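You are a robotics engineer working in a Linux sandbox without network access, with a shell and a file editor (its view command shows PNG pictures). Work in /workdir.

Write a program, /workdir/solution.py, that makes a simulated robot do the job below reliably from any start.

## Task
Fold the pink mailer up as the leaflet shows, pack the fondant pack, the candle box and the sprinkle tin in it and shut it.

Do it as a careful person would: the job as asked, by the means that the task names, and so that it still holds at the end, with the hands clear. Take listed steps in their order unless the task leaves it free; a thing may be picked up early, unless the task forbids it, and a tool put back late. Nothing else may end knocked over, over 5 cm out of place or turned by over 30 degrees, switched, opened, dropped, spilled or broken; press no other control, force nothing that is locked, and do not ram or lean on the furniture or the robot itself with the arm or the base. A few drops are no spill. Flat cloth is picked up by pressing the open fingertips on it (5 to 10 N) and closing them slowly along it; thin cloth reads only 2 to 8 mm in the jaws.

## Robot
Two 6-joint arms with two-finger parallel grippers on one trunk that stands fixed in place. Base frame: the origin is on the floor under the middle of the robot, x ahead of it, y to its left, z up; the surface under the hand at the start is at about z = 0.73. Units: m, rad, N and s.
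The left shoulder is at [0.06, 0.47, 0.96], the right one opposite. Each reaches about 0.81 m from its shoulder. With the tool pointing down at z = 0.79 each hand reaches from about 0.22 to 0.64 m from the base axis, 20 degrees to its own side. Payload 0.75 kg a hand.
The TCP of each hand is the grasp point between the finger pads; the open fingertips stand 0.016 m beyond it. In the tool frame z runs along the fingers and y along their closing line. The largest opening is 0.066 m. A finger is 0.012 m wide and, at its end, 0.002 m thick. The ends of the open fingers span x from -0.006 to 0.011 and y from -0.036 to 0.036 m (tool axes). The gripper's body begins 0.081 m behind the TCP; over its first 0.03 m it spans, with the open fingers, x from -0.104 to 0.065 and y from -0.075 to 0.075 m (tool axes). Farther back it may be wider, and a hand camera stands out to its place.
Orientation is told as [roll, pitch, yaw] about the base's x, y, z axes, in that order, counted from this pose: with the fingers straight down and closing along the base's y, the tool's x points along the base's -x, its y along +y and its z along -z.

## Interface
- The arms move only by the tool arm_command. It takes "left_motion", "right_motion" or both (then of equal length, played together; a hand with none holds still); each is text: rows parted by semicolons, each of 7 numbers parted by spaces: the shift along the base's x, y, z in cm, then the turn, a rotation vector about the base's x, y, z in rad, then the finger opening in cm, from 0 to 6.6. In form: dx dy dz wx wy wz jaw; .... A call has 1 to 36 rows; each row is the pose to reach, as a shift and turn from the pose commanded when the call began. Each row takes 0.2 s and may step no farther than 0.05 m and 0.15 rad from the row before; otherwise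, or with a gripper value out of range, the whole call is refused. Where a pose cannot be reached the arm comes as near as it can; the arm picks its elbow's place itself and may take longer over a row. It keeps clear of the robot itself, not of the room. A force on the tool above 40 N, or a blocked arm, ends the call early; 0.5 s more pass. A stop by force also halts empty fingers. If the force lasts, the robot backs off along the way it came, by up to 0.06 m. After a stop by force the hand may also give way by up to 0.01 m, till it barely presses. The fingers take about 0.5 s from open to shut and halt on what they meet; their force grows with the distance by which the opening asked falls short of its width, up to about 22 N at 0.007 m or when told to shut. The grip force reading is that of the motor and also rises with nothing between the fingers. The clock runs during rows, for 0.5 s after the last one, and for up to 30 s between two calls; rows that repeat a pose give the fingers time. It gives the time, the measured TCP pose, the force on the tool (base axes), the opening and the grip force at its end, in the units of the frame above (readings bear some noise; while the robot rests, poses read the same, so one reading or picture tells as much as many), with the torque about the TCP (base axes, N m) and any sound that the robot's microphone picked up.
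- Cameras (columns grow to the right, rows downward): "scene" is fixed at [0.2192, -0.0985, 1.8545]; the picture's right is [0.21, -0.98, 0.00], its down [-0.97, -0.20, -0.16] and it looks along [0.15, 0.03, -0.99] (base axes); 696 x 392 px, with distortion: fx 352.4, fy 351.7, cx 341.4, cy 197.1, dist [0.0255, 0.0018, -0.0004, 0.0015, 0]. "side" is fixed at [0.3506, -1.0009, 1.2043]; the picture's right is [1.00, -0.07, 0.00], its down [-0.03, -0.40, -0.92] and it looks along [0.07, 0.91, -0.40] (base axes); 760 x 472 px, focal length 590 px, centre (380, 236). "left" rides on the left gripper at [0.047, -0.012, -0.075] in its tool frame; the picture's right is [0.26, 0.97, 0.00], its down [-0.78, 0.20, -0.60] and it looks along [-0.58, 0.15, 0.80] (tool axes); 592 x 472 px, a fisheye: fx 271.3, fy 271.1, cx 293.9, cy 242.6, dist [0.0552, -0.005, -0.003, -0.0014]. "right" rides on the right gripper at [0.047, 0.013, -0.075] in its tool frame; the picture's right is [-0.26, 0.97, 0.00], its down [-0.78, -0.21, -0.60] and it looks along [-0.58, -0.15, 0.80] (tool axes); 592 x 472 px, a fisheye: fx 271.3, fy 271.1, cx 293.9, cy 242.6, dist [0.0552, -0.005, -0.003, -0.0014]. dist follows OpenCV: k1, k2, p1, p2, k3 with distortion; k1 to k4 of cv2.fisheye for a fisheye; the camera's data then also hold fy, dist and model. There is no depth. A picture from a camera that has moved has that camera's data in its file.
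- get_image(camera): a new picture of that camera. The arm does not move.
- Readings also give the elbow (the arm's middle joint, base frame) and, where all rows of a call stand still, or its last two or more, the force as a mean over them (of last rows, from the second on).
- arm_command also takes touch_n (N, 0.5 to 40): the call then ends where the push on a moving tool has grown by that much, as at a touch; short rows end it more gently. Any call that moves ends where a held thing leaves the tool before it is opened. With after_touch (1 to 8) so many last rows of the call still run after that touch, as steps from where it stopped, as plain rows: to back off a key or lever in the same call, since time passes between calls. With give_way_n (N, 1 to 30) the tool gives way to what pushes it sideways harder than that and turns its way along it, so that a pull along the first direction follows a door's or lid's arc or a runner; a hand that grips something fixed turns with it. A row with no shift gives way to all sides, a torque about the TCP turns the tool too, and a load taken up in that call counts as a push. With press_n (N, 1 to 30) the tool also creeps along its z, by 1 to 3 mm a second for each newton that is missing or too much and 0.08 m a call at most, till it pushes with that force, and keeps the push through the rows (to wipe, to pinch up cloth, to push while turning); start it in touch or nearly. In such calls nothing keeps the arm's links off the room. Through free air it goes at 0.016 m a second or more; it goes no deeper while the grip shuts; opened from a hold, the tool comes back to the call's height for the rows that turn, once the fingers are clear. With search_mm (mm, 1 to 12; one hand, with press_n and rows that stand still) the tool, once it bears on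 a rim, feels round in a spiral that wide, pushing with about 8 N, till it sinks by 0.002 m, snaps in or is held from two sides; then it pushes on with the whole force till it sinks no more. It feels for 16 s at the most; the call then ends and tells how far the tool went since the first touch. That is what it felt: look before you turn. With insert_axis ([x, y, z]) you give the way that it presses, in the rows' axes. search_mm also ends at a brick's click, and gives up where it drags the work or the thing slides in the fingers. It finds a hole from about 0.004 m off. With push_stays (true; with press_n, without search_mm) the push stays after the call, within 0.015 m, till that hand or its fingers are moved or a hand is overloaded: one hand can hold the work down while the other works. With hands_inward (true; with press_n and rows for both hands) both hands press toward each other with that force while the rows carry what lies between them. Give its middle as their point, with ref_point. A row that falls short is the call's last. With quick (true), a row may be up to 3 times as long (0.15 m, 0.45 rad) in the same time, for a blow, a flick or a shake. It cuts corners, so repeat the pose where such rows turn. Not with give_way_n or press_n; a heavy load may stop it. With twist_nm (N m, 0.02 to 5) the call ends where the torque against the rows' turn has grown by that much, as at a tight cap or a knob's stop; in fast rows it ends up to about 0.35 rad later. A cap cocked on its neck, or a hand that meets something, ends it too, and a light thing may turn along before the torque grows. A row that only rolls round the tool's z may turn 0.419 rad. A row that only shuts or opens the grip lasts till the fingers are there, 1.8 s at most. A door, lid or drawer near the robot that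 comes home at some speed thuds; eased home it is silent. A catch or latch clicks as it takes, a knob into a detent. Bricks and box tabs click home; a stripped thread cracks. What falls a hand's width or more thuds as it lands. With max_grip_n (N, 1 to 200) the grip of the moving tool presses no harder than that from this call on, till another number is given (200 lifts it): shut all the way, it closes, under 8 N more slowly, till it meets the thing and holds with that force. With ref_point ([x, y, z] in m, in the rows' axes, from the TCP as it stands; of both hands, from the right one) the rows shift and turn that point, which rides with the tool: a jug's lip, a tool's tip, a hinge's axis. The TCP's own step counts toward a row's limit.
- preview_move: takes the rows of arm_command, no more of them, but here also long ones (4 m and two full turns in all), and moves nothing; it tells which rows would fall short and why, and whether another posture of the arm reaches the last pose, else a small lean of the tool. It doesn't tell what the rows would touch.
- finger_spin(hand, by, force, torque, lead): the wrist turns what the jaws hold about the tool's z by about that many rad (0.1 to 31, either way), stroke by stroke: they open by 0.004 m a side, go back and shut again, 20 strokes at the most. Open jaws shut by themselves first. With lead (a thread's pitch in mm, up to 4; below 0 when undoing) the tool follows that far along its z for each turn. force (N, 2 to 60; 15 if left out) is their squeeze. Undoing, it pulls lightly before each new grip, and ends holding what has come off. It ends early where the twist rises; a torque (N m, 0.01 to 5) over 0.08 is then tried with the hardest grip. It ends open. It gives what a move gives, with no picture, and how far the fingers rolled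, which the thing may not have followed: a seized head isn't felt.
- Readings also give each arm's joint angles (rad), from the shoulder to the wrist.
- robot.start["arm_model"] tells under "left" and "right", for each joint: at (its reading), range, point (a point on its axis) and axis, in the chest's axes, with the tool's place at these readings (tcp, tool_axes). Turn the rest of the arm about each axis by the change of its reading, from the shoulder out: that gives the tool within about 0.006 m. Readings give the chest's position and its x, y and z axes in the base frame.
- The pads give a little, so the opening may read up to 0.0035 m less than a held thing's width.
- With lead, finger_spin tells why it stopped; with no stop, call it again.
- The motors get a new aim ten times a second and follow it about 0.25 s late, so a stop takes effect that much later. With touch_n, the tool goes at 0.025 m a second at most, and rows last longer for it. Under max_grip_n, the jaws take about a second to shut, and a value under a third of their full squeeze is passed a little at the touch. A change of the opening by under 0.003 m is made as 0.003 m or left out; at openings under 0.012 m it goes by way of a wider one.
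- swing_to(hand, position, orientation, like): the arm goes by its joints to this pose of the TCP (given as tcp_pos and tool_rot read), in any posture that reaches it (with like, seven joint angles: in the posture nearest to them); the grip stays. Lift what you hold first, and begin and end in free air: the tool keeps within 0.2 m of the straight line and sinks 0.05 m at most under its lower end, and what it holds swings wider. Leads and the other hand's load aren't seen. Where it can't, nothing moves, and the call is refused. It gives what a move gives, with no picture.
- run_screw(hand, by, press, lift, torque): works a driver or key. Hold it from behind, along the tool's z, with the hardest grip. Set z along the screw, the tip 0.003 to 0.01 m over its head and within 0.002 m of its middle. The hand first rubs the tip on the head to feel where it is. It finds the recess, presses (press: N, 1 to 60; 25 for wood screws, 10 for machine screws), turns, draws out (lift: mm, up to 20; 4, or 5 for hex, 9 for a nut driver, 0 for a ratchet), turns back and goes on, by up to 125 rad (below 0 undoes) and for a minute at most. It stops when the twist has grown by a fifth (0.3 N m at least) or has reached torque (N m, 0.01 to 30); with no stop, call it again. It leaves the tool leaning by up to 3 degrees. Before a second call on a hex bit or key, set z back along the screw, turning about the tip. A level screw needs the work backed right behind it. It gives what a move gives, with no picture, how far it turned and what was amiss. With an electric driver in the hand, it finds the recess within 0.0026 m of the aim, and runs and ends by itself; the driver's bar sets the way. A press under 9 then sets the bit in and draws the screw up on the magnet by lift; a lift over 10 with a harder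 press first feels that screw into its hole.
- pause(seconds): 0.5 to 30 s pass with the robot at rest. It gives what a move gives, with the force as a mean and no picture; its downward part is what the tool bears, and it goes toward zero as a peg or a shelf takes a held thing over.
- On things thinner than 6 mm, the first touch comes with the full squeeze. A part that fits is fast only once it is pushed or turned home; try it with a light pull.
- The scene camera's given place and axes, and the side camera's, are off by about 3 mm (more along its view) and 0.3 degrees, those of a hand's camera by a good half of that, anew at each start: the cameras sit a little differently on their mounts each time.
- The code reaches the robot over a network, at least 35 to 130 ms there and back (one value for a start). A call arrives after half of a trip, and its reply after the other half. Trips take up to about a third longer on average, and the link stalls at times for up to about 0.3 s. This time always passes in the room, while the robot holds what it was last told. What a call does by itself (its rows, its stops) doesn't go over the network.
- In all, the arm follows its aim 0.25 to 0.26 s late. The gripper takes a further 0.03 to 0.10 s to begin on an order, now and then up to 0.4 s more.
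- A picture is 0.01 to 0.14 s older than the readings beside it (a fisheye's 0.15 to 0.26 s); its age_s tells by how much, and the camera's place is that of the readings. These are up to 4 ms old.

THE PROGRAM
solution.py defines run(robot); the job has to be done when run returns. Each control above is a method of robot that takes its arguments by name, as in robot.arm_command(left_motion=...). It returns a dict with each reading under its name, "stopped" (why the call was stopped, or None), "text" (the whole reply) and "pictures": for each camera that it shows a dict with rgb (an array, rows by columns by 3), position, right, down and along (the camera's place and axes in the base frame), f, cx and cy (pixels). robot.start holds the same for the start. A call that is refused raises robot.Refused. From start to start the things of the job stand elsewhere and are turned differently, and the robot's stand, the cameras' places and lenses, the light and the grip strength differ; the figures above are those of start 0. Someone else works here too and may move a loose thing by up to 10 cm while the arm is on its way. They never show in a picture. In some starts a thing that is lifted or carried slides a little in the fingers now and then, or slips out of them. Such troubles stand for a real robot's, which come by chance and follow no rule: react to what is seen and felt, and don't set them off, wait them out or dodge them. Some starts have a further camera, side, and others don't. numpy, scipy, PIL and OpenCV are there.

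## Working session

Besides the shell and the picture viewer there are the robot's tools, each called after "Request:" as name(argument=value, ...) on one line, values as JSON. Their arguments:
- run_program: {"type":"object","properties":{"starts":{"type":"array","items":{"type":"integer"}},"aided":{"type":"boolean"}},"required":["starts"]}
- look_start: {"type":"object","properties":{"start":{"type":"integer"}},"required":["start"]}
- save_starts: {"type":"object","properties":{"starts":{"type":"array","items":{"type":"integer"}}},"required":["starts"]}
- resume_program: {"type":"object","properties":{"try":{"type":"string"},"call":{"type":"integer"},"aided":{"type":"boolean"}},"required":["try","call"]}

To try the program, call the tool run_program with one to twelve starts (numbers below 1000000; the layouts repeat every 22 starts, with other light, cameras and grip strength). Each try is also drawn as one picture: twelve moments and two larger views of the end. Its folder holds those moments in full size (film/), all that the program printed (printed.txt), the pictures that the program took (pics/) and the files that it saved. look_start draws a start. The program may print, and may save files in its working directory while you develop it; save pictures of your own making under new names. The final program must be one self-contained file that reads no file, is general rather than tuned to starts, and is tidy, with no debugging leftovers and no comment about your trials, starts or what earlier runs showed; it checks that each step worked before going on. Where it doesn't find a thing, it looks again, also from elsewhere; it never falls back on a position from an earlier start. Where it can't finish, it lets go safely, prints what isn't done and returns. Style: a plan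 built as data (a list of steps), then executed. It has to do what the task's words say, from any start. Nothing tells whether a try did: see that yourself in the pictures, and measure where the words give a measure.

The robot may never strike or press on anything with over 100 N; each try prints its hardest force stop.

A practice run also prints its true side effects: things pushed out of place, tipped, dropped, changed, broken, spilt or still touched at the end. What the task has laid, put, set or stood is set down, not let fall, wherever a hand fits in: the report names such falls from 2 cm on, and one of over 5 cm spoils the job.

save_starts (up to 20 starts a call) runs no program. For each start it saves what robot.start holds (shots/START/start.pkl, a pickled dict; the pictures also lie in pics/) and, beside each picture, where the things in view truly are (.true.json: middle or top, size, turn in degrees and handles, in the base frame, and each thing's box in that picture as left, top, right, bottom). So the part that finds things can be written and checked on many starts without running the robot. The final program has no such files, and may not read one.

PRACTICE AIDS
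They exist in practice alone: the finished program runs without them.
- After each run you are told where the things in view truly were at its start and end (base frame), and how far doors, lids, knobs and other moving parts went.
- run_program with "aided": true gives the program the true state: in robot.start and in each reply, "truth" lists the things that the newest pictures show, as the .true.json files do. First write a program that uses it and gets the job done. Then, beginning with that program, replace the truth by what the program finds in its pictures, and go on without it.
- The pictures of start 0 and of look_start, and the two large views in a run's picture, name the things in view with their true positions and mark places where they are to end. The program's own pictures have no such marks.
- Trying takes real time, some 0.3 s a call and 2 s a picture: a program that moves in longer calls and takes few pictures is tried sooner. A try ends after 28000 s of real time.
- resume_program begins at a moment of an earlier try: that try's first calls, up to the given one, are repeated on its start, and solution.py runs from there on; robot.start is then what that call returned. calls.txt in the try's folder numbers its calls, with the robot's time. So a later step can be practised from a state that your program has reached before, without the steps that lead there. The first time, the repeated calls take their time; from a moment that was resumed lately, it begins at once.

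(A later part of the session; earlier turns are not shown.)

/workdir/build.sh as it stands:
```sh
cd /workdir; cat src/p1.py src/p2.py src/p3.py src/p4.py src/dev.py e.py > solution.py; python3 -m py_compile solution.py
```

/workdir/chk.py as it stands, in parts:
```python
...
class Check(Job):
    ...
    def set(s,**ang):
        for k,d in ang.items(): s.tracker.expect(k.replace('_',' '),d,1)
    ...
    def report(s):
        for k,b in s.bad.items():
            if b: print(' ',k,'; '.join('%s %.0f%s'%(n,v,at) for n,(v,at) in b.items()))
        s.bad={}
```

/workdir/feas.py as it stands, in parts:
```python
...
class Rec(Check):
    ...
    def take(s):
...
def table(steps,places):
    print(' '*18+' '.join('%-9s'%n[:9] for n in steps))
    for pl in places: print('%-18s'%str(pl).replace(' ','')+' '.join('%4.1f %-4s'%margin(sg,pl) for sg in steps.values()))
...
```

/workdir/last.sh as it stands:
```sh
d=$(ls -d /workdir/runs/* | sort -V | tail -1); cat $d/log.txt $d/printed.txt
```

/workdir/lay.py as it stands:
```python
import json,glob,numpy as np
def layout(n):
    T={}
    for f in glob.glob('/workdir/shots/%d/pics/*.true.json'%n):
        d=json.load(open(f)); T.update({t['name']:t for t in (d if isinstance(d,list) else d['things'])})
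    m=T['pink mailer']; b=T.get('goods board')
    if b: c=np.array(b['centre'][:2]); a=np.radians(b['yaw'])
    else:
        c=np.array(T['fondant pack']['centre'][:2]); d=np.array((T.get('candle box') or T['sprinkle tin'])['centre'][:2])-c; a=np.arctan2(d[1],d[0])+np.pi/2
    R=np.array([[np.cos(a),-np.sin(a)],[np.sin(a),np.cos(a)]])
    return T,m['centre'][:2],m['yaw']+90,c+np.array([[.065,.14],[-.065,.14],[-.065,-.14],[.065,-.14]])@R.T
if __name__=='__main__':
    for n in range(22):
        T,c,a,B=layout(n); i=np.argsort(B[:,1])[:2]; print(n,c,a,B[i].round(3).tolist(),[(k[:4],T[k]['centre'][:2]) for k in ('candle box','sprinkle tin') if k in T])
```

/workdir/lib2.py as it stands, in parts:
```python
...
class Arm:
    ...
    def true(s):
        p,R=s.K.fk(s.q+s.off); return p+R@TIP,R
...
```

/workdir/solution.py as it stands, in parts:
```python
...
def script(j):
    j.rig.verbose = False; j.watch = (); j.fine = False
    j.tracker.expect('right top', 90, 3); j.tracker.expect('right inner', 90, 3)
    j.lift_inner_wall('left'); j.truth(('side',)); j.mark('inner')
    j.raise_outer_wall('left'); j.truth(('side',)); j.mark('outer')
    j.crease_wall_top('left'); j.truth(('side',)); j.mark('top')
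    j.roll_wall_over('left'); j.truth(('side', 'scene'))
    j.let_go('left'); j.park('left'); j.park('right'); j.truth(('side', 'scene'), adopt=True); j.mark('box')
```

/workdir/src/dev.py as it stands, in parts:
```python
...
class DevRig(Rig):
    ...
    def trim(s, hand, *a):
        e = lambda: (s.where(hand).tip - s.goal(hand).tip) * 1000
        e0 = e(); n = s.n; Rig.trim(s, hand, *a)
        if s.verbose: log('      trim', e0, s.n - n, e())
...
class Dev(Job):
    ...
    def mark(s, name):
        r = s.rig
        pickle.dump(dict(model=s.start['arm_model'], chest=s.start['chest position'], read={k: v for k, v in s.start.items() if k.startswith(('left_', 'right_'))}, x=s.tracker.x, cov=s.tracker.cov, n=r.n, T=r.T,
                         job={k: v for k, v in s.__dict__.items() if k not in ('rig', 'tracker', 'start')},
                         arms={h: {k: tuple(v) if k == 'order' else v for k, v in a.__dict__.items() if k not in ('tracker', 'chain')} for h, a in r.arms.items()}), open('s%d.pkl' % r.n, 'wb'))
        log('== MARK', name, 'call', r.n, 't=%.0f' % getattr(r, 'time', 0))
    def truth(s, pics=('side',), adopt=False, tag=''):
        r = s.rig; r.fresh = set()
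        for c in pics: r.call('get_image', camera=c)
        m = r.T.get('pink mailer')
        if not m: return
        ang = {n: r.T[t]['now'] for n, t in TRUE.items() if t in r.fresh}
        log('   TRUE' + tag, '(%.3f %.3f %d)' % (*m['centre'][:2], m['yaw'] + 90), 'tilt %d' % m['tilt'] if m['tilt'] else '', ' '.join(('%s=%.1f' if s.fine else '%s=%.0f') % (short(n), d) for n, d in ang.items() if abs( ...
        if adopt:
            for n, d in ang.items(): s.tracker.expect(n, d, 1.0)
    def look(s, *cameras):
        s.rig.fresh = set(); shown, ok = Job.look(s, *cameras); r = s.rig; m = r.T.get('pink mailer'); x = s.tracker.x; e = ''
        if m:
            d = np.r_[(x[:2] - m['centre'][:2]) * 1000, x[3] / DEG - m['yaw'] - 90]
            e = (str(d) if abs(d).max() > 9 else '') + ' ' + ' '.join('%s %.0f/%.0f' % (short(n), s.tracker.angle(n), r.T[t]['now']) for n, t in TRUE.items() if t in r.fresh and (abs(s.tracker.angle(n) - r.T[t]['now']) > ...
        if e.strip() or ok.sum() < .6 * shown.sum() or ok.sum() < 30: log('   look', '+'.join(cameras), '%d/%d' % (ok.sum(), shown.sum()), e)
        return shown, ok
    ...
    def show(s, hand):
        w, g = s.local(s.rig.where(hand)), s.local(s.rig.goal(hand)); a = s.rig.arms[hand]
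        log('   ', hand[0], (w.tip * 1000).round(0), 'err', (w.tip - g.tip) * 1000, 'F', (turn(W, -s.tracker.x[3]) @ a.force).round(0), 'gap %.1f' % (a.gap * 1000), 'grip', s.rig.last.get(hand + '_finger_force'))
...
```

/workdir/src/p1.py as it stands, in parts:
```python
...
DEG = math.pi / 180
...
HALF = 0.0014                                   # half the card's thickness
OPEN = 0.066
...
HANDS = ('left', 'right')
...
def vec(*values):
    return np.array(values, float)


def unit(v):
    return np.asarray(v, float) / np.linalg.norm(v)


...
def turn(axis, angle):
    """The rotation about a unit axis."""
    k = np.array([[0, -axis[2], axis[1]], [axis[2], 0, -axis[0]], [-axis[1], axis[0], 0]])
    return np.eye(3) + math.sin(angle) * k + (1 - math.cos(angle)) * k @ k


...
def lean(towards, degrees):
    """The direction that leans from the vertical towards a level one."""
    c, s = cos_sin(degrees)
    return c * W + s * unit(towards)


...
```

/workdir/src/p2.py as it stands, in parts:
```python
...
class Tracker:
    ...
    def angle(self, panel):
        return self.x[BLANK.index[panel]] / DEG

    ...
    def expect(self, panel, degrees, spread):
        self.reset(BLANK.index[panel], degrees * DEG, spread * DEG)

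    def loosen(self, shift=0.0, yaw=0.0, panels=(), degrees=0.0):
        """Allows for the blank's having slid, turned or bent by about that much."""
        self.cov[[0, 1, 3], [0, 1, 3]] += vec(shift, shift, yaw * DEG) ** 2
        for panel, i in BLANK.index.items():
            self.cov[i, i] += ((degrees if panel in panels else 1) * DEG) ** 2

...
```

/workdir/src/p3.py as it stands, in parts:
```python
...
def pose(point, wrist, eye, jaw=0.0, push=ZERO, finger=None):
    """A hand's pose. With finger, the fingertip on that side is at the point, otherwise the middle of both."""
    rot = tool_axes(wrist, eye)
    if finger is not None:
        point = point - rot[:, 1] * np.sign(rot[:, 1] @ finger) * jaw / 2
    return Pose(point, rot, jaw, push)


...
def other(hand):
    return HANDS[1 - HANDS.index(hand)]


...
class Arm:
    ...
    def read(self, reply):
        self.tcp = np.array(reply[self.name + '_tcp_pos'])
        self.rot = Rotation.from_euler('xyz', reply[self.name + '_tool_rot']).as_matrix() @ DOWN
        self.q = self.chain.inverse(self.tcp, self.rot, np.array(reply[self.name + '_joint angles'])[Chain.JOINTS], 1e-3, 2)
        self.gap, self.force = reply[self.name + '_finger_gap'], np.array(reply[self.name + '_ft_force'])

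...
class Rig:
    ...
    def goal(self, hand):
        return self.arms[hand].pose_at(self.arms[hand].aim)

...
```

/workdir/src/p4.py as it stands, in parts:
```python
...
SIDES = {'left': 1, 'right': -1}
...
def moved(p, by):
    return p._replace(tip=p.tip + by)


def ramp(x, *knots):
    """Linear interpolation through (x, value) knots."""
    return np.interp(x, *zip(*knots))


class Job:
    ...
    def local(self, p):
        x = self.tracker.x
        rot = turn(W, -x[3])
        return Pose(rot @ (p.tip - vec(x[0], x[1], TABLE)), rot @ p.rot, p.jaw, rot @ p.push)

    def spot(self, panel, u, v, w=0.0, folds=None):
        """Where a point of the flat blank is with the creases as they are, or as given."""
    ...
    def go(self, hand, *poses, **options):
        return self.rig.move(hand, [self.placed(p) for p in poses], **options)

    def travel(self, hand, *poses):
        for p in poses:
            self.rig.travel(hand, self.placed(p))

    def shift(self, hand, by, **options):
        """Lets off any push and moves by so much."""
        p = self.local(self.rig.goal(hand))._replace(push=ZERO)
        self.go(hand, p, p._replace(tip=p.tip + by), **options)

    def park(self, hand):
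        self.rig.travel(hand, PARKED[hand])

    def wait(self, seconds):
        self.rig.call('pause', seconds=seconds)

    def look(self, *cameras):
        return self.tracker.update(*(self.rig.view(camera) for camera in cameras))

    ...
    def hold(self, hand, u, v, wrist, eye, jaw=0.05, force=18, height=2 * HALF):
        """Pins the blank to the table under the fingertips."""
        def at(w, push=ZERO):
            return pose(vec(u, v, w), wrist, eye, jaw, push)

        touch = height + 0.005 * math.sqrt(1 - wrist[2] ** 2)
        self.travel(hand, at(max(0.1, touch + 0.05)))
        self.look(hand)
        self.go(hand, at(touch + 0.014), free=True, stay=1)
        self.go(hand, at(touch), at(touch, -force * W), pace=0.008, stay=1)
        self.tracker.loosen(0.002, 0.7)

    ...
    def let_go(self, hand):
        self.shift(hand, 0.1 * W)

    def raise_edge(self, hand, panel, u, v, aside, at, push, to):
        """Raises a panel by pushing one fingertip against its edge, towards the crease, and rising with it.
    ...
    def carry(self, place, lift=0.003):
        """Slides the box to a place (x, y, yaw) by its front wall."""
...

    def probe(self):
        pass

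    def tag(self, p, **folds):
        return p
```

```bash
cd /workdir && cat > g1.py <<'E'
from chk import *
import lay,json,glob
J=Check(.36,-.27,0)
def rad(h,tip,wr):
    ch=J.rig.arms[h].chain; 
    return np.linalg.norm(tip+0.216*wr-ch.points[1])
ch=J.rig.arms['left'].chain; print(ch.points.round(3), ch.tcp, ch.limits.round(2))
for n in range(22):
    T={}
    for k in (n,n+22):
        if glob.glob('/workdir/shots/%d'%k): T={**lay.layout(k)[0],**T}
    row=''
    for g in ('fondant pack','candle box','sprinkle tin'):
        if g not in T: row+=' | %s ?'%g[:4]; continue
        c=vec(*T[g]['centre']); a=T[g]['yaw']*DEG; ax=vec(math.cos(a),math.sin(a),0)
        row+=' | %s (%.2f %.2f %4d)'%(g[:4],c[0],c[1],a/DEG)
        for h in HANDS:
            sh=J.rig.arms[h].chain.points[1]; d=unit((sh-c)*(1,1,0)); t=d if g[0]=='s' else ax*np.sign(ax@d)
            row+=' %s %.2f/%.2f'%(h[0],rad(h,c,lean(t,15)),rad(h,c,lean(t,26)))
    print(n,row)
E
python3 g1.py
```

```text
[[0.06 0.47 0.91]
 [0.06 0.47 0.96]
 [0.15 0.29 1.19]
 [0.24 0.12 1.22]
 [0.29 0.03 1.24]
 [0.29 0.03 1.14]] [0.29 0.03 1.04] [[-3.05  3.05]
 [-1.82  1.22]
 [ 0.03  3.11]
 [-3.05  3.05]
 [-1.83  2.2 ]
 [-3.05  3.05]]
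0  | fond (0.29 0.15  178) l 0.36/0.34 r 0.65/0.64 | cand (0.30 0.06 -173) l 0.45/0.44 r 0.56/0.54 | spri (0.29 0.24 -177) l 0.27/0.23 r 0.69/0.65
1  | fond (0.41 0.20   54) l 0.45/0.45 r 0.70/0.66 | cand (0.33 0.24   63) l 0.35/0.35 r 0.71/0.67 | spri (0.49 0.15   59) l 0.48/0.44 r 0.70/0.66
2  | fond (0.44 0.24 -142) l 0.43/0.42 r 0.75/0.72 | cand (0.50 0.17 -133) l 0.52/0.52 r 0.72/0.68 | spri (0.38 0.30 -137) l 0.30/0.26 r 0.78/0.74
3  | fond (0.40 0.07  -99) l 0.49/0.47 r 0.58/0.55 | cand (0.49 0.06  -90) l 0.55/0.53 r 0.64/0.61 | spri (0.31 0.07  -94) l 0.41/0.37 r 0.54/0.50
4  | fond (0.59 0.15    8) l 0.57/0.55 r 0.77/0.75 | cand (0.57 0.24   17) l 0.52/0.49 r 0.83/0.80 | spri (0.61 0.06   13) l 0.63/0.59 r 0.71/0.67
5  | fond (0.50 0.26  -27) l 0.44/0.40 r 0.85/0.85 | cand (0.54 0.34  -18) l 0.44/0.40 r 0.93/0.92 | spri (0.47 0.17  -22) l 0.45/0.41 r 0.71/0.67
6  | fond (0.54 0.06  172) l 0.59/0.56 r 0.68/0.66 | cand (0.53 -0.03 -179) l 0.66/0.63 r 0.60/0.58 | spri (0.54 0.15  177) l 0.52/0.49 r 0.73/0.69
7  | fond (0.41 0.14  -50) l 0.43/0.39 r 0.69/0.68 | cand (0.48 0.21  -41) l 0.44/0.40 r 0.79/0.78 | spri (0.35 0.08  -45) l 0.43/0.39 r 0.56/0.53
8  | fond (0.36 0.13   90) l 0.42/0.39 r 0.62/0.59 | cand (0.27 0.12   99) l 0.36/0.33 r 0.58/0.55 | spri (0.45 0.14   95) l 0.46/0.42 r 0.67/0.63
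9  | fond (0.46 0.16 -160) l 0.48/0.47 r 0.70/0.68 | cand (0.50 0.08 -151) l 0.58/0.57 r 0.65/0.62 | spri (0.43 0.24 -155) l 0.38/0.34 r 0.74/0.70
10  | fond (0.41 0.12 -118) l 0.48/0.48 r 0.63/0.59 | cand (0.49 0.08 -109) l 0.56/0.55 r 0.65/0.61 | spri (0.33 0.15 -113) l 0.36/0.32 r 0.62/0.58
11  | fond (0.33 0.17  109) l 0.35/0.32 r 0.66/0.63 | cand (0.25 0.14  118) l 0.33/0.29 r 0.60/0.57 | spri (0.41 0.21  114) l 0.38/0.34 r 0.71/0.67
12  | fond (0.46 0.10 -112) l 0.53/0.52 r 0.64/0.61 | cand (0.55 0.07 -103) l 0.61/0.59 r 0.68/0.65 | spri (0.38 0.13 -107) l 0.41/0.37 r 0.62/0.58
13  | fond (0.49 0.04 -162) l 0.58/0.57 r 0.62/0.59 | cand (0.52 -0.04 -153) l 0.68/0.67 r 0.58/0.54 | spri (0.45 0.12 -157) l 0.47/0.43 r 0.66/0.62
14  | fond (0.36 0.15 -134) l 0.44/0.45 r 0.64/0.60 | cand (0.43 0.09 -125) l 0.52/0.52 r 0.62/0.58 | spri (0.29 0.21 -129) l 0.30/0.26 r 0.66/0.62
15  | fond (0.55 0.17   11) l 0.54/0.51 r 0.77/0.74 | cand (0.53 0.25   20) l 0.48/0.46 r 0.82/0.79 | spri (0.58 0.08   16) l 0.59/0.55 r 0.70/0.66
16  | fond (0.43 0.08  -63) l 0.48/0.45 r 0.64/0.62 | cand (0.50 0.13  -54) l 0.51/0.47 r 0.73/0.72 | spri (0.35 0.03  -58) l 0.47/0.43 r 0.52/0.49
17  | fond (0.50 0.24  124) l 0.45/0.41 r 0.81/0.80 | cand (0.43 0.18  133) l 0.41/0.37 r 0.73/0.72 | spri (0.56 0.29  129) l 0.48/0.44 r 0.86/0.82
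18  | fond (0.42 0.26 -151) l 0.40/0.38 r 0.77/0.74 | cand (0.48 0.18 -142) l 0.49/0.49 r 0.72/0.69 | spri (0.37 0.33 -146) l 0.29/0.25 r 0.80/0.77
19  | fond (0.43 0.08 -130) l 0.54/0.54 r 0.61/0.57 | cand (0.51 0.03 -121) l 0.62/0.61 r 0.62/0.58 | spri (0.36 0.13 -125) l 0.39/0.36 r 0.62/0.58
20  | fond (0.36 0.11   83) l 0.43/0.41 r 0.60/0.56 | cand (0.27 0.11   92) l 0.37/0.34 r 0.56/0.53 | spri (0.45 0.10   88) l 0.48/0.44 r 0.64/0.60
21  | fond (0.48 0.16  -37) l 0.47/0.43 r 0.75/0.76 | cand (0.53 0.23  -28) l 0.47/0.43 r 0.84/0.84 | spri (0.43 0.08  -32) l 0.48/0.44 r 0.61/0.57
```

```bash
cd /workdir
ls shots/5/pics; python3 - <<'E'
import cv2,numpy as np,glob,json
ims=[]
for n in range(24):
    f=glob.glob('/workdir/shots/%d/pics/*scene.png'%n)[0]; i=cv2.imread(f)
    d=json.load(open(f.replace('.png','.true.json'))); d=d if isinstance(d,list) else d['things']
    b=[t['box'] for t in d if t['name'] in('fondant pack','candle box','sprinkle tin','goods board')]
    c=np.mean([[(x[0]+x[2])/2,(x[1]+x[3])/2] for x in b],0) if b else (280,200)
    p=cv2.getRectSubPix(i,(110,90),tuple(map(float,c))); p=cv2.resize(p,None,fx=2,fy=2,interpolation=cv2.INTER_CUBIC); cv2.putText(p,str(n),(3,14),0,.5,(0,255,255)); ims.append(p)
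cv2.imwrite('v/a.png',np.vstack([np.hstack(ims[k:k+6]) for k in range(0,24,6)]))
ims=[cv2.resize(cv2.imread(glob.glob('/workdir/shots/%d/pics/*left.png'%n)[0]),None,fx=.75,fy=.75,interpolation=cv2.INTER_AREA) for n in (0,3,8,11,14,20)]
cv2.imwrite('v/b.png',np.vstack([np.hstack(ims[k:k+3]) for k in (0,3)]))
E
```

```text
000_left.json
000_left.png
000_left.true.json
000_right.json
000_right.png
000_right.true.json
000_scene.json
000_scene.png
000_scene.true.json
000_side.json
000_side.png
000_side.true.jsonTraceback (most recent call last):
  File "<stdin>", line 6, in <module>
KeyError: 'box'
```

View /workdir/v/a.png

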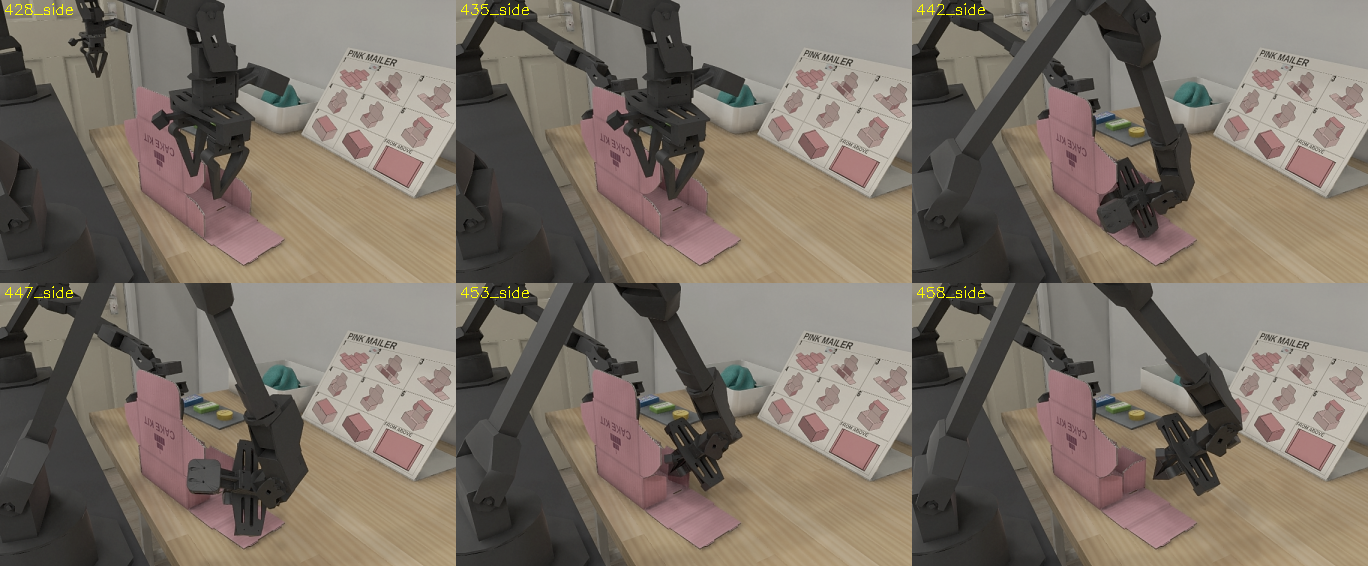

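View /workdir/v/b.png

```text
The path /workdir/v/b.png does not exist. Please provide a valid path.
```

```bash
cd /workdir && python3 - <<'E'
import cv2,numpy as np,glob,json
ims=[]
for n in range(24):
    f=glob.glob('/workdir/shots/%d/pics/*scene.png'%n)[0]; i=cv2.imread(f)
    d=json.load(open(f.replace('.png','.true.json'))); d=d if isinstance(d,list) else d['things']
    b=[t['box'] for t in d if t['name'] in('fondant pack','candle box','sprinkle tin','goods board') and 'box' in t]
    c=np.mean([[(x[0]+x[2])/2,(x[1]+x[3])/2] for x in b],0) if b else (280,200)
    p=cv2.getRectSubPix(i,(110,90),tuple(map(float,c))); p=cv2.resize(p,None,fx=2,fy=2,interpolation=cv2.INTER_CUBIC); cv2.putText(p,str(n),(3,14),0,.5,(0,255,255)); ims.append(p)
cv2.imwrite('v/a.png',np.vstack([np.hstack(ims[k:k+6]) for k in range(0,24,6)]))
ims=[cv2.resize(cv2.imread(glob.glob('/workdir/shots/%d/pics/*left.png'%n)[0]),None,fx=.75,fy=.75,interpolation=cv2.INTER_AREA) for n in (0,3,8,11,14,20)]
cv2.imwrite('v/b.png',np.vstack([np.hstack(ims[k:k+3]) for k in (0,3)]))
E
```

```text
(no output)
```

View /workdir/v/a.png

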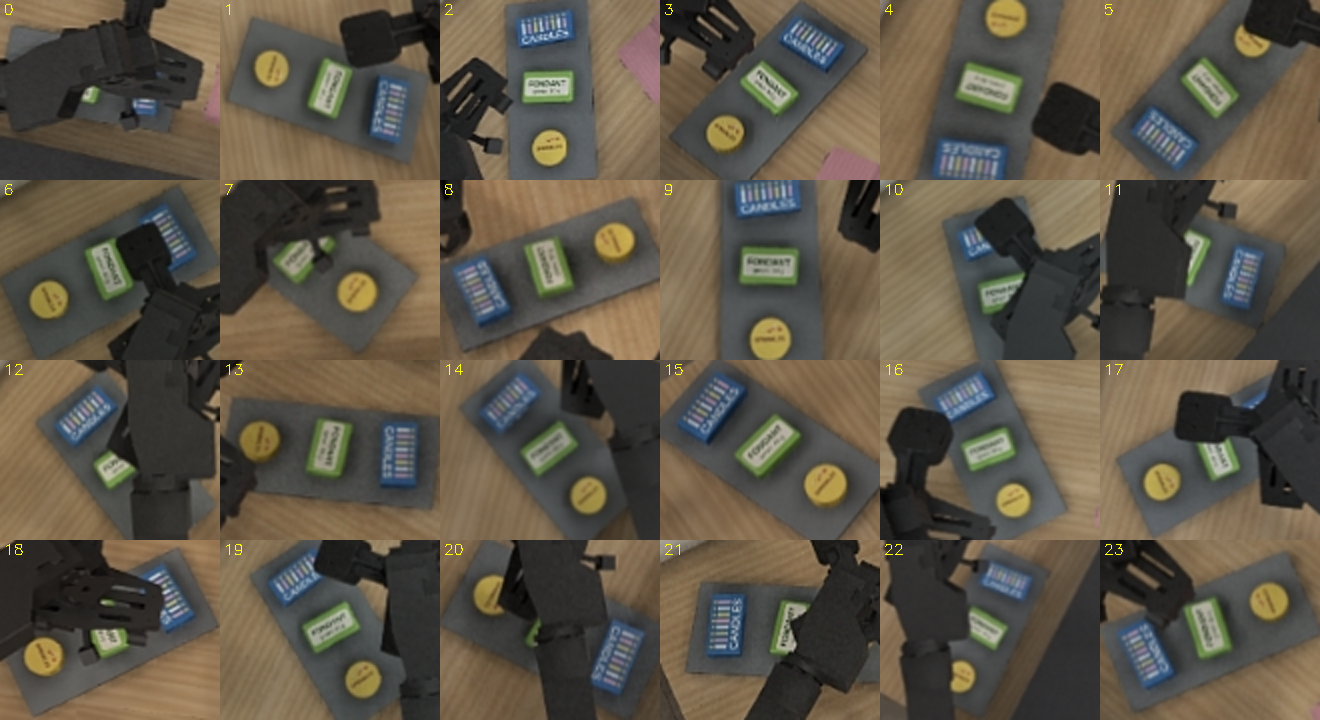

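View /workdir/v/b.png

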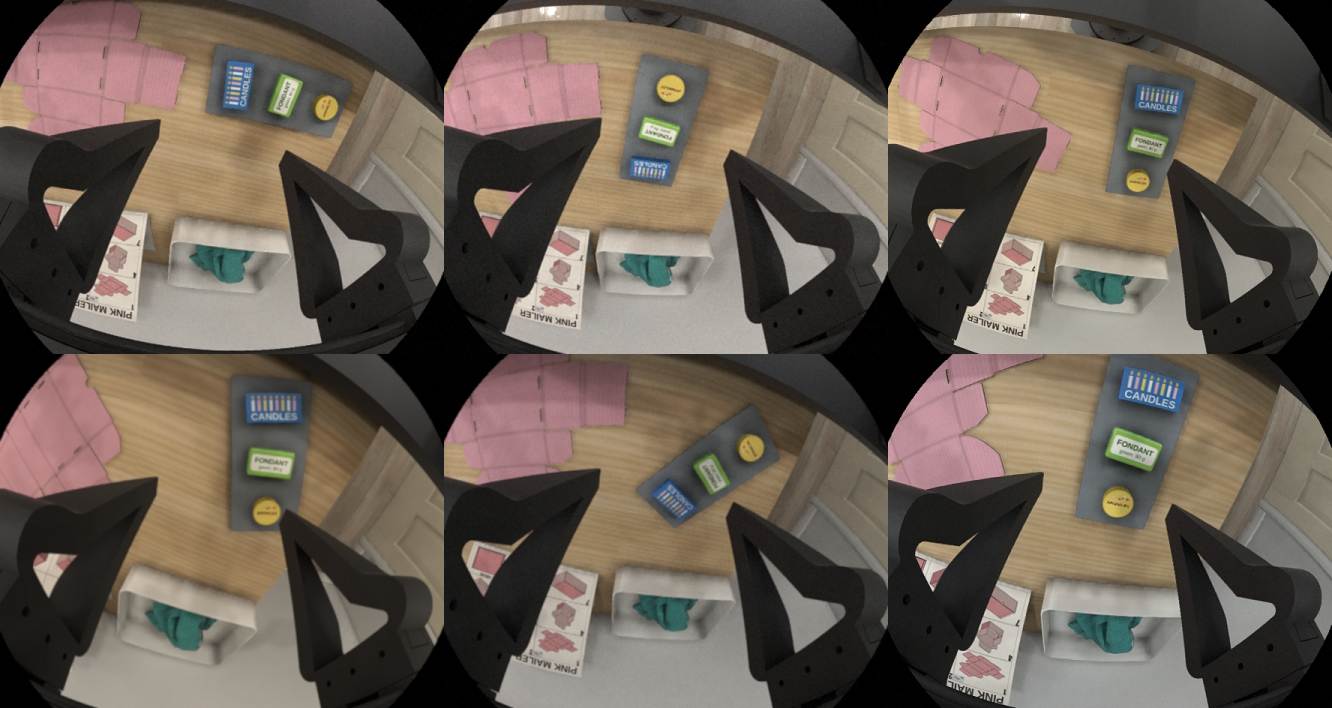

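```bash
cd /workdir && python3 - <<'E'
s=open('src/p4.py').read()
s=s.replace('''    def probe(self):
        pass
''','''    # ------------------------------------------------------------ the lid

    def hold_ridge(self, hand):
        """Leans on the side wall next to the hand, from outside, so that the lid and its flaps pass."""
        out = SIDES[hand] * V
        self.hold(hand, -0.018, 0.0885 * out[1], lean(out, 68), out, 0.05, 16, 0.0745)

    def crease_tuck(self, hand, to):
        """Pinches the tuck flap by its side and swings it over."""
        def at(degrees, jaw=0.0, depth=0.018):
            point, beyond = (self.spot('tuck', 0.2467 + r, (0.078 - depth) * out[1], 0, {'tuck': degrees}) for r in (0.046, 1))
            return self.tag(pose(point, out, beyond - point, jaw), tuck=degrees)

        out, now = SIDES[hand] * V, self.tracker.angle('tuck')
        self.travel(hand, at(now, 0.03, -0.04))
        self.look(hand)
        self.go(hand, at(now, 0.03), pace=0.02, stay=1, free=True)
        self.go(hand, at(now), stay=2)
        self.go(hand, *(at(d) for d in np.linspace(now, to, 15)), pace=0.008)
        self.wait(8)
        self.go(hand, *(at(d) for d in np.linspace(to, 0.57 * to, 7)), pace=0.012)
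        self.go(hand, at(0.57 * to, 0.025), stay=2)
        self.go(hand, at(0.57 * to, 0.025, -0.05), pace=0.02, stay=1)
        self.tracker.expect('tuck', 0.57 * to, 8)
        self.tracker.loosen(0.003, 1.5, ['lid'], 4)
        self.look(hand, other(hand))

    def crease_wing(self, hand, to):
        """Pushes the wing next to the hand round, far enough that it springs back to square."""
        def at(degrees, clear=0.0):
            folds = {wing: degrees, 'lid': lid + (clear == 0) * ramp(degrees, (0, 0), (25, 5), (90, 0), (150, -5))}
            point, beyond = (self.spot(wing, 0.174, 0.127 * s, w, folds) for w in (-HALF - 0.003 - clear, 1))
            wrist = lean(turn(W, s * ramp(degrees, (0, -18), (60, 0), (150, 24)) * DEG) @ (s * V), 72)
            return self.tag(pose(point, wrist, -W, 0, (clear == 0) * 2.5 * unit(beyond - point)), **folds)

        s, wing = SIDES[hand], hand + ' wing'
        now, lid = self.tracker.angle(wing), self.tracker.angle('lid')
        start = at(now, 0.012)
        self.travel(hand, moved(start, -0.05 * start.rot[:, 2]))
        self.look(hand)
        self.go(hand, start, *(at(d) for d in np.linspace(now, to, 12)), pace=0.01)
        self.wait(8)
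        self.go(hand, *(at(d, 0.006) for d in np.linspace(to, 75, 6)), pace=0.012)
        self.tracker.expect(wing, 0.58 * to, 8)
        self.tracker.loosen(0.003, 1.5, ['lid'], 4)
        self.shift(hand, 0.05 * s * V, stay=2)
        self.look(hand, other(hand))

    def shut_lid(self):
        """Brings the lid down under one finger, while the other bends the tuck flap in to pass the front wall."""
        def at(lid, tuck, behind, ahead, clear=0.0):
            folds = {'lid': lid, 'tuck': tuck}
            back = self.spot('lid', 0.2467 - behind, 0, -HALF - clear, folds)
            front = self.spot('tuck', 0.2467 + ahead, 0, -HALF - clear, folds)
            wrist = unit(np.cross(back - front, V))
            return self.tag(pose((back + front) / 2, wrist, V, np.linalg.norm(back - front)), **folds)

        def on_lid(lid, behind, tilt, push):
            point = self.spot('lid', 0.2467 - behind, 0, -HALF, {'lid': lid})
            return self.tag(pose(point, lean(U, tilt), V, OPEN, -push * W, U), lid=lid, tuck=ramp(lid, (60, 105), (90, 90)))

        lid, tuck = self.tracker.angle('lid'), self.tracker.angle('tuck')
        first = at(lid, tuck, 0.022, 0.04, 0.007)
        self.travel('right', moved(first, -0.05 * first.rot[:, 2]))
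        self.look('right')
        self.go('right', first, free=True, stay=1)
        self.rig.trim('right')
        self.go('right', *(at(d, ramp(d, (10, tuck), (45, 119)), ramp(d, (10, .022), (45, .034)), ramp(d, (10, .04), (45, .034)))
                           for d in np.linspace(lid, 48, 9)), pace=0.006, stay=1)
        self.probe()
        self.go('right', at(56, 119, 0.036, 0.033), at(66, 114, 0.038, 0.03), pace=0.004, stay=1)
        self.probe()
        self.go('right', on_lid(68, 0.038, 0, 2), on_lid(80, 0.036, 0, 3), on_lid(90, 0.035, 0, 4), pace=0.004, stay=1)
        self.probe()
        self.go('right', on_lid(90, 0.035, 0, 14), stay=2)
        self.wait(6)
        self.tracker.expect('lid', 88, 6)
        self.shift('right', 0.1 * W, pace=0.015, stay=1)

    def probe(self):
        pass
''')
open('src/p4.py','w').write(s)
E
cat > c1.py <<'E'
from chk import *
BOX=dict(back=90,front=90,**{s+k:v for s in ('left_','right_') for k,v in dict(outer=90,top=85,inner=95,back_ear=90,front_ear=90).items()})
for c in ((.36,-.19,0),(.36,-.19,-15)):
  j=Check(*c,**BOX); print(c)
  j.hold_ridge('right'); j.crease_tuck('left',140); j.crease_wing('left',152); j.let_go('right'); j.hold_ridge('left'); j.crease_wing('right',152); j.shut_lid(); j.report()
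E
python3 c1.py
```

```text
(0.36, -0.19, 0)Traceback (most recent call last):
  File "/workdir/c1.py", line 5, in <module>
    j.hold_ridge('right'); j.crease_tuck('left',140); j.crease_wing('left',152); j.let_go('right'); j.hold_ridge('left'); j.crease_wing('right',152); j.shut_lid(); j.report()
                                                                                                                                                      ~~~~~~~~~~^^
  File "p4", line 460, in shut_lid
  File "p4", line 60, in travel
    if abs(q[4])<.25: note('q5',abs(q[4])/DEG)
        ^^^^^^^^^^^^^^^^^^^^^^^^^^^^^^^^^^^^^
  File "p3", line 209, in travel
chk.Failed: the right arm cannot reach [ 0.44 -0.19  0.95]
```

```bash
cd /workdir && sed -n 38,60p feas.py; cat > c2.py <<'E'
from feas import *
BOX=dict(back=90,front=90,**{s+k:v for s in ('left_','right_') for k,v in dict(outer=90,top=85,inner=95,back_ear=90,front_ear=90).items()})
r=Rec(**BOX); S={}
for n,f in (('holdR',lambda:r.hold_ridge('right')),('tuckL',lambda:r.crease_tuck('left',140)),('wingL',lambda:r.crease_wing('left',152)),('holdL',lambda:r.hold_ridge('left')),('wingR',lambda:r.crease_wing('right',152)),('lid',r.shut_lid)):
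    f(); S[n]=r.take()
r.set(tuck=0); r.crease_tuck('right',140); S['tuckR']=r.take()
table(S,[(x,y,a) for a in (-45,-30,-15,0) for x,y in ((.32,-.16),(.36,-.16),(.32,-.22),(.36,-.22))])
E
python3 c2.py
```

```text
    k=min(m,key=m.get); return m[k],k
def table(steps,places):
    print(' '*18+' '.join('%-9s'%n[:9] for n in steps))
    for pl in places: print('%-18s'%str(pl).replace(' ','')+' '.join('%4.1f %-4s'%margin(sg,pl) for sg in steps.values()))
def side_steps(side):
    j=Rec(back=88,front=88); S={}
    for n,f in (('hold',(lambda:j.hold_left_wall(0,.14)) if side=='right' else j.hold_right_wall),('back ear',lambda:j.crease_ear(side,'back',148)),('front ear',lambda:j.crease_ear(side,'front',148)),('lift in',lambda:j.lift_inner_wall(side)),('raise',lambda:j.raise_outer_wall(side)),('top',lambda:j.crease_wall_top(side)),('roll',lambda:j.roll_wall_over(side))):
        f(); S[n]=j.take()
    return S
                  holdR     tuckL     wingL     holdL     wingR     lid       tuckR    
(0.32,-0.16,-45)  -1.2 rp   -9.0 lX   -9.0 lX   -9.0 lX   -9.7 rj4  -6.7 rj6  -6.7 rj6 
(0.36,-0.16,-45)  -1.2 rp   -9.0 lX   -9.0 lX   -9.0 lX   -7.9 rj4  -5.8 rj6  -2.5 rj5 
(0.32,-0.22,-45)  -1.2 rp   -9.0 lX   -9.0 lX   -9.0 lX   -13.3 rj6  -6.6 rj6  -7.2 rj6 
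(0.36,-0.22,-45)  -1.2 rp   -9.0 lX   -9.0 lX   -9.0 lX   -5.7 rj6  -5.7 rj6  -10.0 rj6 
(0.32,-0.16,-30)  -1.2 rp   -14.8 lj3  -9.0 lX    5.4 lj2  -4.0 rj6  -4.9 rj6  -7.1 rj5 
(0.36,-0.16,-30)  -0.6 rp   -9.0 lX   -9.0 lX    2.5 lj2  -2.2 rj6  -4.0 rj6  -5.3 rj5 
(0.32,-0.22,-30)  -1.2 rp   -9.0 lX   -9.0 lX    0.7 lj2  -3.5 rj6  -4.9 rj6  -9.5 rj5 
(0.36,-0.22,-30)  -2.1 rj6  -9.0 lX   -9.0 lX   -9.0 lX   -1.9 rj6  -3.9 rj6  -13.5 rj6 
(0.32,-0.16,-15)  -1.1 rj6   5.5 lr   -1.3 lj2   7.5 ls   -0.9 rj6  -3.0 rj6  -12.7 rj6 
(0.36,-0.16,-15)   0.1 rj6   2.6 lr   -9.0 lX    7.9 ls   -0.2 rj6  -2.0 rj6  -11.4 rj6 
(0.32,-0.22,-15)  -1.2 rj6   1.2 lr   -9.0 lX    6.8 ls   -1.3 rj6  -3.0 rj6  -13.5 rj6 
(0.36,-0.22,-15)   0.1 rj6  -18.5 lj3  -9.0 lX    5.0 lj2  -0.3 rj6  -1.9 rj6  -11.9 rj6 
(0.32,-0.16,0)     1.2 rj6   8.0 ls    0.2 lj6   3.5 lp    0.5 rj6  -0.9 rj6  -10.7 rj6 
(0.36,-0.16,0)     2.3 rj6   7.9 lj2   1.5 lj6   5.4 ls    1.5 rj6  -9.0 rX   -9.4 rj6 
(0.32,-0.22,0)     1.2 rj6   6.5 lj2  -0.4 lj6   3.5 lp    0.4 rj6  -0.7 rj6  -10.8 rj6 
(0.36,-0.22,0)     2.2 rj6   4.8 lj2   1.5 ls    4.4 ls    1.5 rj6  -0.2 rj5  -9.4 rj6 
```

```bash
cd /workdir && cat > c2.py <<'E'
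from feas import *
BOX=dict(back=90,front=90,**{s+k:v for s in ('left_','right_') for k,v in dict(outer=90,top=85,inner=95,back_ear=90,front_ear=90).items()})
r=Rec(**BOX); S={}
for n,f in (('holdR',lambda:r.hold_ridge('right')),('tuckL',lambda:r.crease_tuck('left',140)),('wingL',lambda:r.crease_wing('left',152)),('holdL',lambda:r.hold_ridge('left')),('wingR',lambda:r.crease_wing('right',152)),('lid',r.shut_lid)):
    f(); S[n]=r.take()
flip=lambda sg:[(h,[p._replace(rot=p.rot@np.diag([-1.,-1,1])) for p in ps]) for h,ps in sg]
for k in ('holdR','wingL','wingR','lid'): S[k+'F']=flip(S[k])
table(S,[(x,y,a) for a in (-10,0,10,20) for x,y in ((.30,-.16),(.33,-.16),(.30,-.21),(.33,-.21))])
E
python3 c2.py
```

```text
                  holdR     tuckL     wingL     holdL     wingR     lid       holdRF    wingLF    wingRF    lidF     
(0.3,-0.16,-10)   -1.0 rj6   8.0 lj2   3.1 lj6   5.1 lp   -0.9 rj6  -2.9 rj6  -1.2 rp    4.1 ls    0.3 rp    0.5 rp  
(0.33,-0.16,-10)  -0.0 rj6   6.7 lj2   2.3 lj2   6.7 ls   -0.3 rj6  -2.1 rj6   0.9 rp    2.0 lj2   2.4 rp    1.5 rj5 
(0.3,-0.21,-10)   -1.1 rj6   5.4 lj2   1.3 lj2   5.1 lp   -1.3 rj6  -2.9 rj6  -1.2 rp    0.9 lj2   0.3 rp    0.5 rp  
(0.33,-0.21,-10)  -0.1 rj6   3.5 lr   -4.2 lj2   6.1 ls   -0.5 rj6  -2.0 rj6   0.9 rp   -4.6 lj2   2.4 rp    2.0 rj5 
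(0.3,-0.16,0)      0.6 rj6   7.6 lp   -0.4 lj6   1.6 lp   -0.0 rj6  -1.5 rj6   1.5 rp   -0.2 lj4   2.0 rp    0.6 rp  
(0.33,-0.16,0)     1.5 rj6   8.0 ls    0.5 lj6   4.5 lp    0.7 rj6  -0.6 rj6   4.5 rp    0.9 lj4   4.6 rp   -0.2 rj5 
(0.3,-0.21,0)      0.6 rj6  -20.1 lj6  -1.1 lj4   1.6 lp   -0.1 rj6  -1.4 rj6   1.5 rp   -1.1 lj4   2.0 rp    0.6 rp  
(0.33,-0.21,0)     1.4 rj6   6.7 lj2   0.1 lj6   4.4 ls    0.7 rj6  -0.4 rj6   4.5 rp    0.3 lj4   4.6 rp    0.9 rj5 
(0.3,-0.16,10)     2.0 rj6  -22.8 lj6  -5.0 lj4  -0.6 lp    1.2 rj6   0.1 rj5   5.0 rp   -4.9 lj4   4.4 rp   -0.1 rj5 
(0.33,-0.16,10)    2.8 rj6  -22.2 lj6  -4.1 lj4   1.3 lp    2.0 rj6  -9.0 rX    8.0 rp   -4.0 lj4   7.3 rp   -9.0 rX  
(0.3,-0.21,10)     1.8 rj6  -22.6 lj6  -6.8 lj4  -0.6 lp    1.2 rj6   0.4 rj6   5.0 rp   -6.5 lj4   4.4 rj5   0.6 rp  
(0.33,-0.21,10)    2.6 rj6  -21.9 lj6  -6.0 lj4   1.3 lp    2.0 rj6  -0.1 rj5   8.0 rp   -5.7 lj4   3.9 rj5  -0.2 rj5 
(0.3,-0.16,20)     3.1 rj6  -24.7 lj6  -9.1 lj4  -1.2 lp    2.5 rj6  -1.6 rj5   8.6 rp   -9.0 lj4   7.2 rp   -2.2 rj5 
(0.33,-0.16,20)    3.8 rj6  -24.2 lj6  -8.5 lj4  -0.6 lp    3.3 rj6  -9.0 rX    9.0 rs   -8.3 lj4   5.6 rr   -9.0 rX  
(0.3,-0.21,20)     2.8 rj6  -24.9 lj6  -11.0 lj4  -1.2 lp    2.4 rj6   0.3 rj5   8.6 rp   -10.8 lj4   3.0 rj5   0.2 rj5 
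(0.33,-0.21,20)    3.5 rj6  -24.3 lj6  -10.6 lj4  -0.6 lp    2.3 rj5  -1.1 rj5   9.0 rs   -10.3 lj4   2.3 rj5  -1.3 rj5 
```

```bash
cd /workdir && python3 - <<'E'
s=open('src/p4.py').read()
s=s.replace("lean(out, 68), out, 0.05, 16, 0.0745)","lean(out, 66), W, 0.05, 16, 0.0745)")
s=s.replace("pose(point, wrist, -W, 0, (clear == 0) * 2.5","pose(point, wrist, W, 0, (clear == 0) * 2.5")
s=s.replace("""self.spot('lid', 0.2467 - behind, 0, -HALF - clear, folds)""","""self.spot('lid', 0.2467 - behind, -0.03, -HALF - clear, folds)""")
s=s.replace("""self.spot('tuck', 0.2467 + ahead, 0, -HALF - clear, folds)""","""self.spot('tuck', 0.2467 + ahead, -0.03, -HALF - clear, folds)""")
s=s.replace("pose((back + front) / 2, wrist, V,","pose((back + front) / 2, wrist, -V,")
s=s.replace("self.spot('lid', 0.2467 - behind, 0, -HALF, {'lid': lid})","self.spot('lid', 0.2467 - behind, -0.03, -HALF, {'lid': lid})").replace("lean(U, tilt), V, OPEN","lean(U, tilt), -V, OPEN")
open('src/p4.py','w').write(s)
E
cat > c1.py <<'E'
from chk import *
BOX=dict(back=90,front=90,**{s+k:v for s in ('left_','right_') for k,v in dict(outer=90,top=85,inner=95,back_ear=90,front_ear=90).items()})
for c in ((.335,-.175,-7),):
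  j=Check(*c,**BOX); print(c)
  try: j.hold_ridge('right'); j.crease_tuck('left',140); j.crease_wing('left',152); j.let_go('right'); j.hold_ridge('left'); j.crease_wing('right',152); j.shut_lid()
  except Failed as e: print(e)
  j.report()
E
python3 c1.py
```

```text
(0.335, -0.175, -7)
  hold:87 r right front ear/tip 3; right outer/tip 1; right top/tip -1; right inner/tip 3
  crease_tuck:415 l left wing/finger -1 @130
  crease_tuck:417 l left wing/finger -1 @129
  <module>:5 r right front ear/tip 3; right outer/tip 1; right top/tip -1; right inner/tip 3
  hold:84 l left wing/tip 2
  hold:86 l left wing/tip 2
  hold:87 l left front ear/tip 3; left outer/tip 1; left top/tip -1; left inner/tip 3
  shut_lid:474 r lid/tip -0
```

```bash
cd /workdir && python3 - <<'E'
s=open('src/p4.py').read()
s=s.replace("self.travel(hand, at(max(0.1, touch + 0.05)))","self.travel(hand, moved(at(touch + 0.05), 0.05 * wrist))")
s=s.replace("""        self.shift(hand, 0.1 * W)

    def raise_edge""","""        self.shift(hand, 0.05 * (W - self.local(self.rig.goal(hand)).rot[:, 2]))

    def raise_edge""")
open('src/p4.py','w').write(s)
E
cat > e.py <<'E'
STATE = '047_start4/s471.pkl'
def script(j):
    j.rig.verbose = False; j.watch = ('lid', 'tuck', 'left wing', 'right wing'); j.fine = False
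    j.carry(vec(.335, -.175, 353 * DEG), .006); j.tracker.x[3] -= 2 * math.pi; j.park('right'); j.look('scene'); j.mark('turned')
    j.hold_ridge('right'); j.show('right'); j.mark('held')
    j.crease_tuck('left', 140); j.truth(('side',)); j.mark('tuck')
    j.crease_wing('left', 152); j.truth(('side',)); j.mark('wing')
    j.let_go('right'); j.hold_ridge('left'); j.show('left'); j.crease_wing('right', 152); j.truth(('side', 'scene')); j.mark('wings')
E
python3 - <<'E'
s=open('/workdir/src/dev.py').read()
s=s.replace("x[3] / DEG - m['yaw'] - 90]","(x[3] / DEG - m['yaw'] + 90) % 360 - 180]")
s=s.replace("if abs(d) > 5))","if abs(d) > 5 and not (getattr(s, 'boxed', 0) and n.split()[-1] not in ('wing', 'lid', 'tuck'))))")
s=s.replace("if t in r.fresh and (abs(s.tracker.angle(n) - r.T[t]['now']) > 4 or n in s.watch))","if t in r.fresh and (abs(s.tracker.angle(n) - r.T[t]['now']) > 4 and not (n.split()[-1] in ('top', 'inner') and r.T[t]['now'] > 75) or n in s.watch))")
open('/workdir/src/dev.py','w').write(s)
E
sed -i 's/j.fine = False/j.fine = False; j.boxed = 1/' e.py; sh build.sh
```

```text
(no output)
```

Request:
resume_program(try="047_start4", call=471, aided=true)

```text
start 4: the program ran to its end; ended at 947 s after 55 calls; force stops 0; side effects: kit box left roll is still touched; picture: runs/048_start4/film.png
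truly, at the start (base frame, m): pink mailer middle [0.371, -0.265, 0.731], turned -89.0 degrees; fondant pack middle [0.588, 0.151, 0.746], turned 8.0 degrees; pink mailer inside top [0.375, -0.265, 0.733], turned -89.0 degrees; candle box middle [0.568, 0.239, 0.746], turned 17.0 degrees; sprinkle tin middle [0.609, 0.063, 0.746], turned 13.0 degrees; pink mailer back wall middle [0.467, -0.263, 0.731], turned to 0.0 degrees (shut 90.0, open 0.0); pink mailer left outer wall middle [0.369, -0.135, 0.731], turned to -0.0 degrees (shut 90.0, open 0.0); pink mailer left back ear middle [0.463, -0.147, 0.731], turned to 0.0 degrees (shut 90.0, open 0.0); pink mailer left wall top middle [0.368, -0.095, 0.731], turned to 0.0 degrees (shut 90.0, open 0.0); pink mailer front wall middle [0.276, -0.267, 0.731], turned to -0.0 degrees (shut 90.0, open 0.0); pink mailer left front ear middle [0.275, -0.151, 0.731], turned to -0.0 degrees (shut 90.0, open 0.0); pink mailer left inner wall middle [0.367, -0.056, 0.731], turned to 0.0 degrees (shut 90.0, open 0.0); pink mailer lid middle [0.561, -0.261, 0.731], turned to 0.0 degrees (shut 90.0, open 0.0); pink mailer left lid wing middle [0.558, -0.152, 0.731], turned to 0.0 degrees (shut 90.0, open 0.0); pink mailer right back ear middle [0.468, -0.379, 0.731], turned to 0.0 degrees (shut 90.0, open 0.0); pink mailer right outer wall middle [0.374, -0.395, 0.731], turned to 0.0 degrees (shut 90.0, open 0.0)
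truly, at the end (base frame, m): pink mailer middle [0.335, -0.176, 0.731], turned -98.0 degrees; fondant pack middle [0.588, 0.151, 0.746], turned 8.0 degrees; pink mailer inside top [0.339, -0.176, 0.733], turned -98.0 degrees; candle box middle [0.568, 0.239, 0.746], turned 17.0 degrees; sprinkle tin middle [0.609, 0.063, 0.746], turned 13.0 degrees; pink mailer left wall top middle [0.347, -0.087, 0.805], turned to 81.4 degrees (shut 90.0, open 0.0); pink mailer left outer wall middle [0.348, -0.083, 0.768], turned to 90.3 degrees (shut 90.0, open 0.0); pink mailer left inner wall middle [0.347, -0.09, 0.769], turned to 98.0 degrees (shut 90.0, open 0.0); pink mailer left front ear middle [0.315, -0.082, 0.767], turned to 90.0 degrees (shut 90.0, open 0.0); pink mailer left lid wing middle [0.381, -0.1, 0.863], turned to 91.4 degrees (shut 90.0, open 0.0); pink mailer right lid wing middle [0.36, -0.259, 0.863], turned to 94.7 degrees (shut 90.0, open 0.0); pink mailer right wall top middle [0.323, -0.265, 0.804], turned to 94.0 degrees (shut 90.0, open 0.0); pink mailer right outer wall middle [0.323, -0.268, 0.768], turned to 89.6 degrees (shut 90.0, open 0.0); pink mailer right inner wall middle [0.324, -0.261, 0.768], turned to 85.4 degrees (shut 90.0, open 0.0); pink mailer front wall middle [0.276, -0.168, 0.768], turned to 89.5 degrees (shut 90.0, open 0.0); pink mailer right front ear middle [0.291, -0.26, 0.767], turned to 89.5 degrees (shut 90.0, open 0.0)
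truly, parts that move: pink mailer back wall turns from 90 (shut) to 0 (open) degrees: 0 at the start, 0 to 90.2 on the way, 89.1 at the end; pink mailer left outer wall turns from 90 (shut) to 0 (open) degrees: -0 at the start, -0 to 90.4 on the way, 90.3 at the end; pink mailer left back ear turns from 90 (shut) to 0 (open) degrees: 0 at the start, 0 to 90.1 on the way, 90 at the end; pink mailer left wall top turns from 90 (shut) to 0 (open) degrees: 0 at the start, 0 to 98.8 on the way, 81.4 at the end; pink mailer front wall turns from 90 (shut) to 0 (open) degrees: -0 at the start, -0 to 89.5 on the way, 89.5 at the end; pink mailer left front ear turns from 90 (shut) to 0 (open) degrees: -0 at the start, -0 to 98.8 on the way, 90 at the end; pink mailer left inner wall turns from 90 (shut) to 0 (open) degrees: 0 at the start, 0 to 110.2 on the way, 98 at the end; pink mailer lid turns from 90 (shut) to 0 (open) degrees: 0 at the start, -3 to 3.5 on the way, -1.3 at the end
```

```bash
cd /workdir && sh last.sh; I=-9: python3 mont.py side 3 0.6
```

```text
   look right 92/111  lid 0/0 lw 1/1
   look right+scene 209/213  lid 1/0 tuck 1/1 lw 1/1
   look scene 147/151  lid 1/0 tuck 2/1 lw 1/1 rw 1/1
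== MARK turned call 483 t=850
   look right 145/146  lid 1/0 tuck 2/1 rw 1/1
    r [-17. -86.  82.] err [1.2 2.9 2.6] F [-2.  0. 23.] gap 49.8 grip 0.1
== MARK held call 487 t=860
   look left 113/144  lid 0/0 tuck 1/1 lw 1/1 rw 1/1
   TRUE@wait (0.337 -0.173 -7)  tuck=138 lw=-15
   look left+right 274/295  lid 2/1 lw 1/-4 rw 1/1
   TRUE (0.337 -0.173 -7)  
== MARK tuck call 500 t=889
   look left 150/191  lid 2/1 tuck 78/76 lw -0/-4 rw 1/1
   TRUE@wait (0.337 -0.174 -7)  tuck=76 lw=154
   look left+right 155/197  lw 89/92 rw 1/1
   TRUE (0.337 -0.174 -7)  lw=92
== MARK wing call 510 t=915
   look left 143/165  lw 91/91 rw 1/1
    l [-12.  88.  81.] err [ 5.7 -0.5  2. ] F [ 0.  3. 21.] gap 49.8 grip 0.1
   look right 138/175  lid -1/-1 tuck 78/76 lw 91/91 rw 0/1
   TRUE@wait (0.335 -0.175 -8)  tuck=76 lw=91 rw=159
   look right+left 168/220  lw 91/91 rw 91/95
   TRUE (0.335 -0.176 -8)  lw=91 rw=95
== MARK wings call 526 t=946
/workdir/runs/048_start4 (566, 1368, 3)
```

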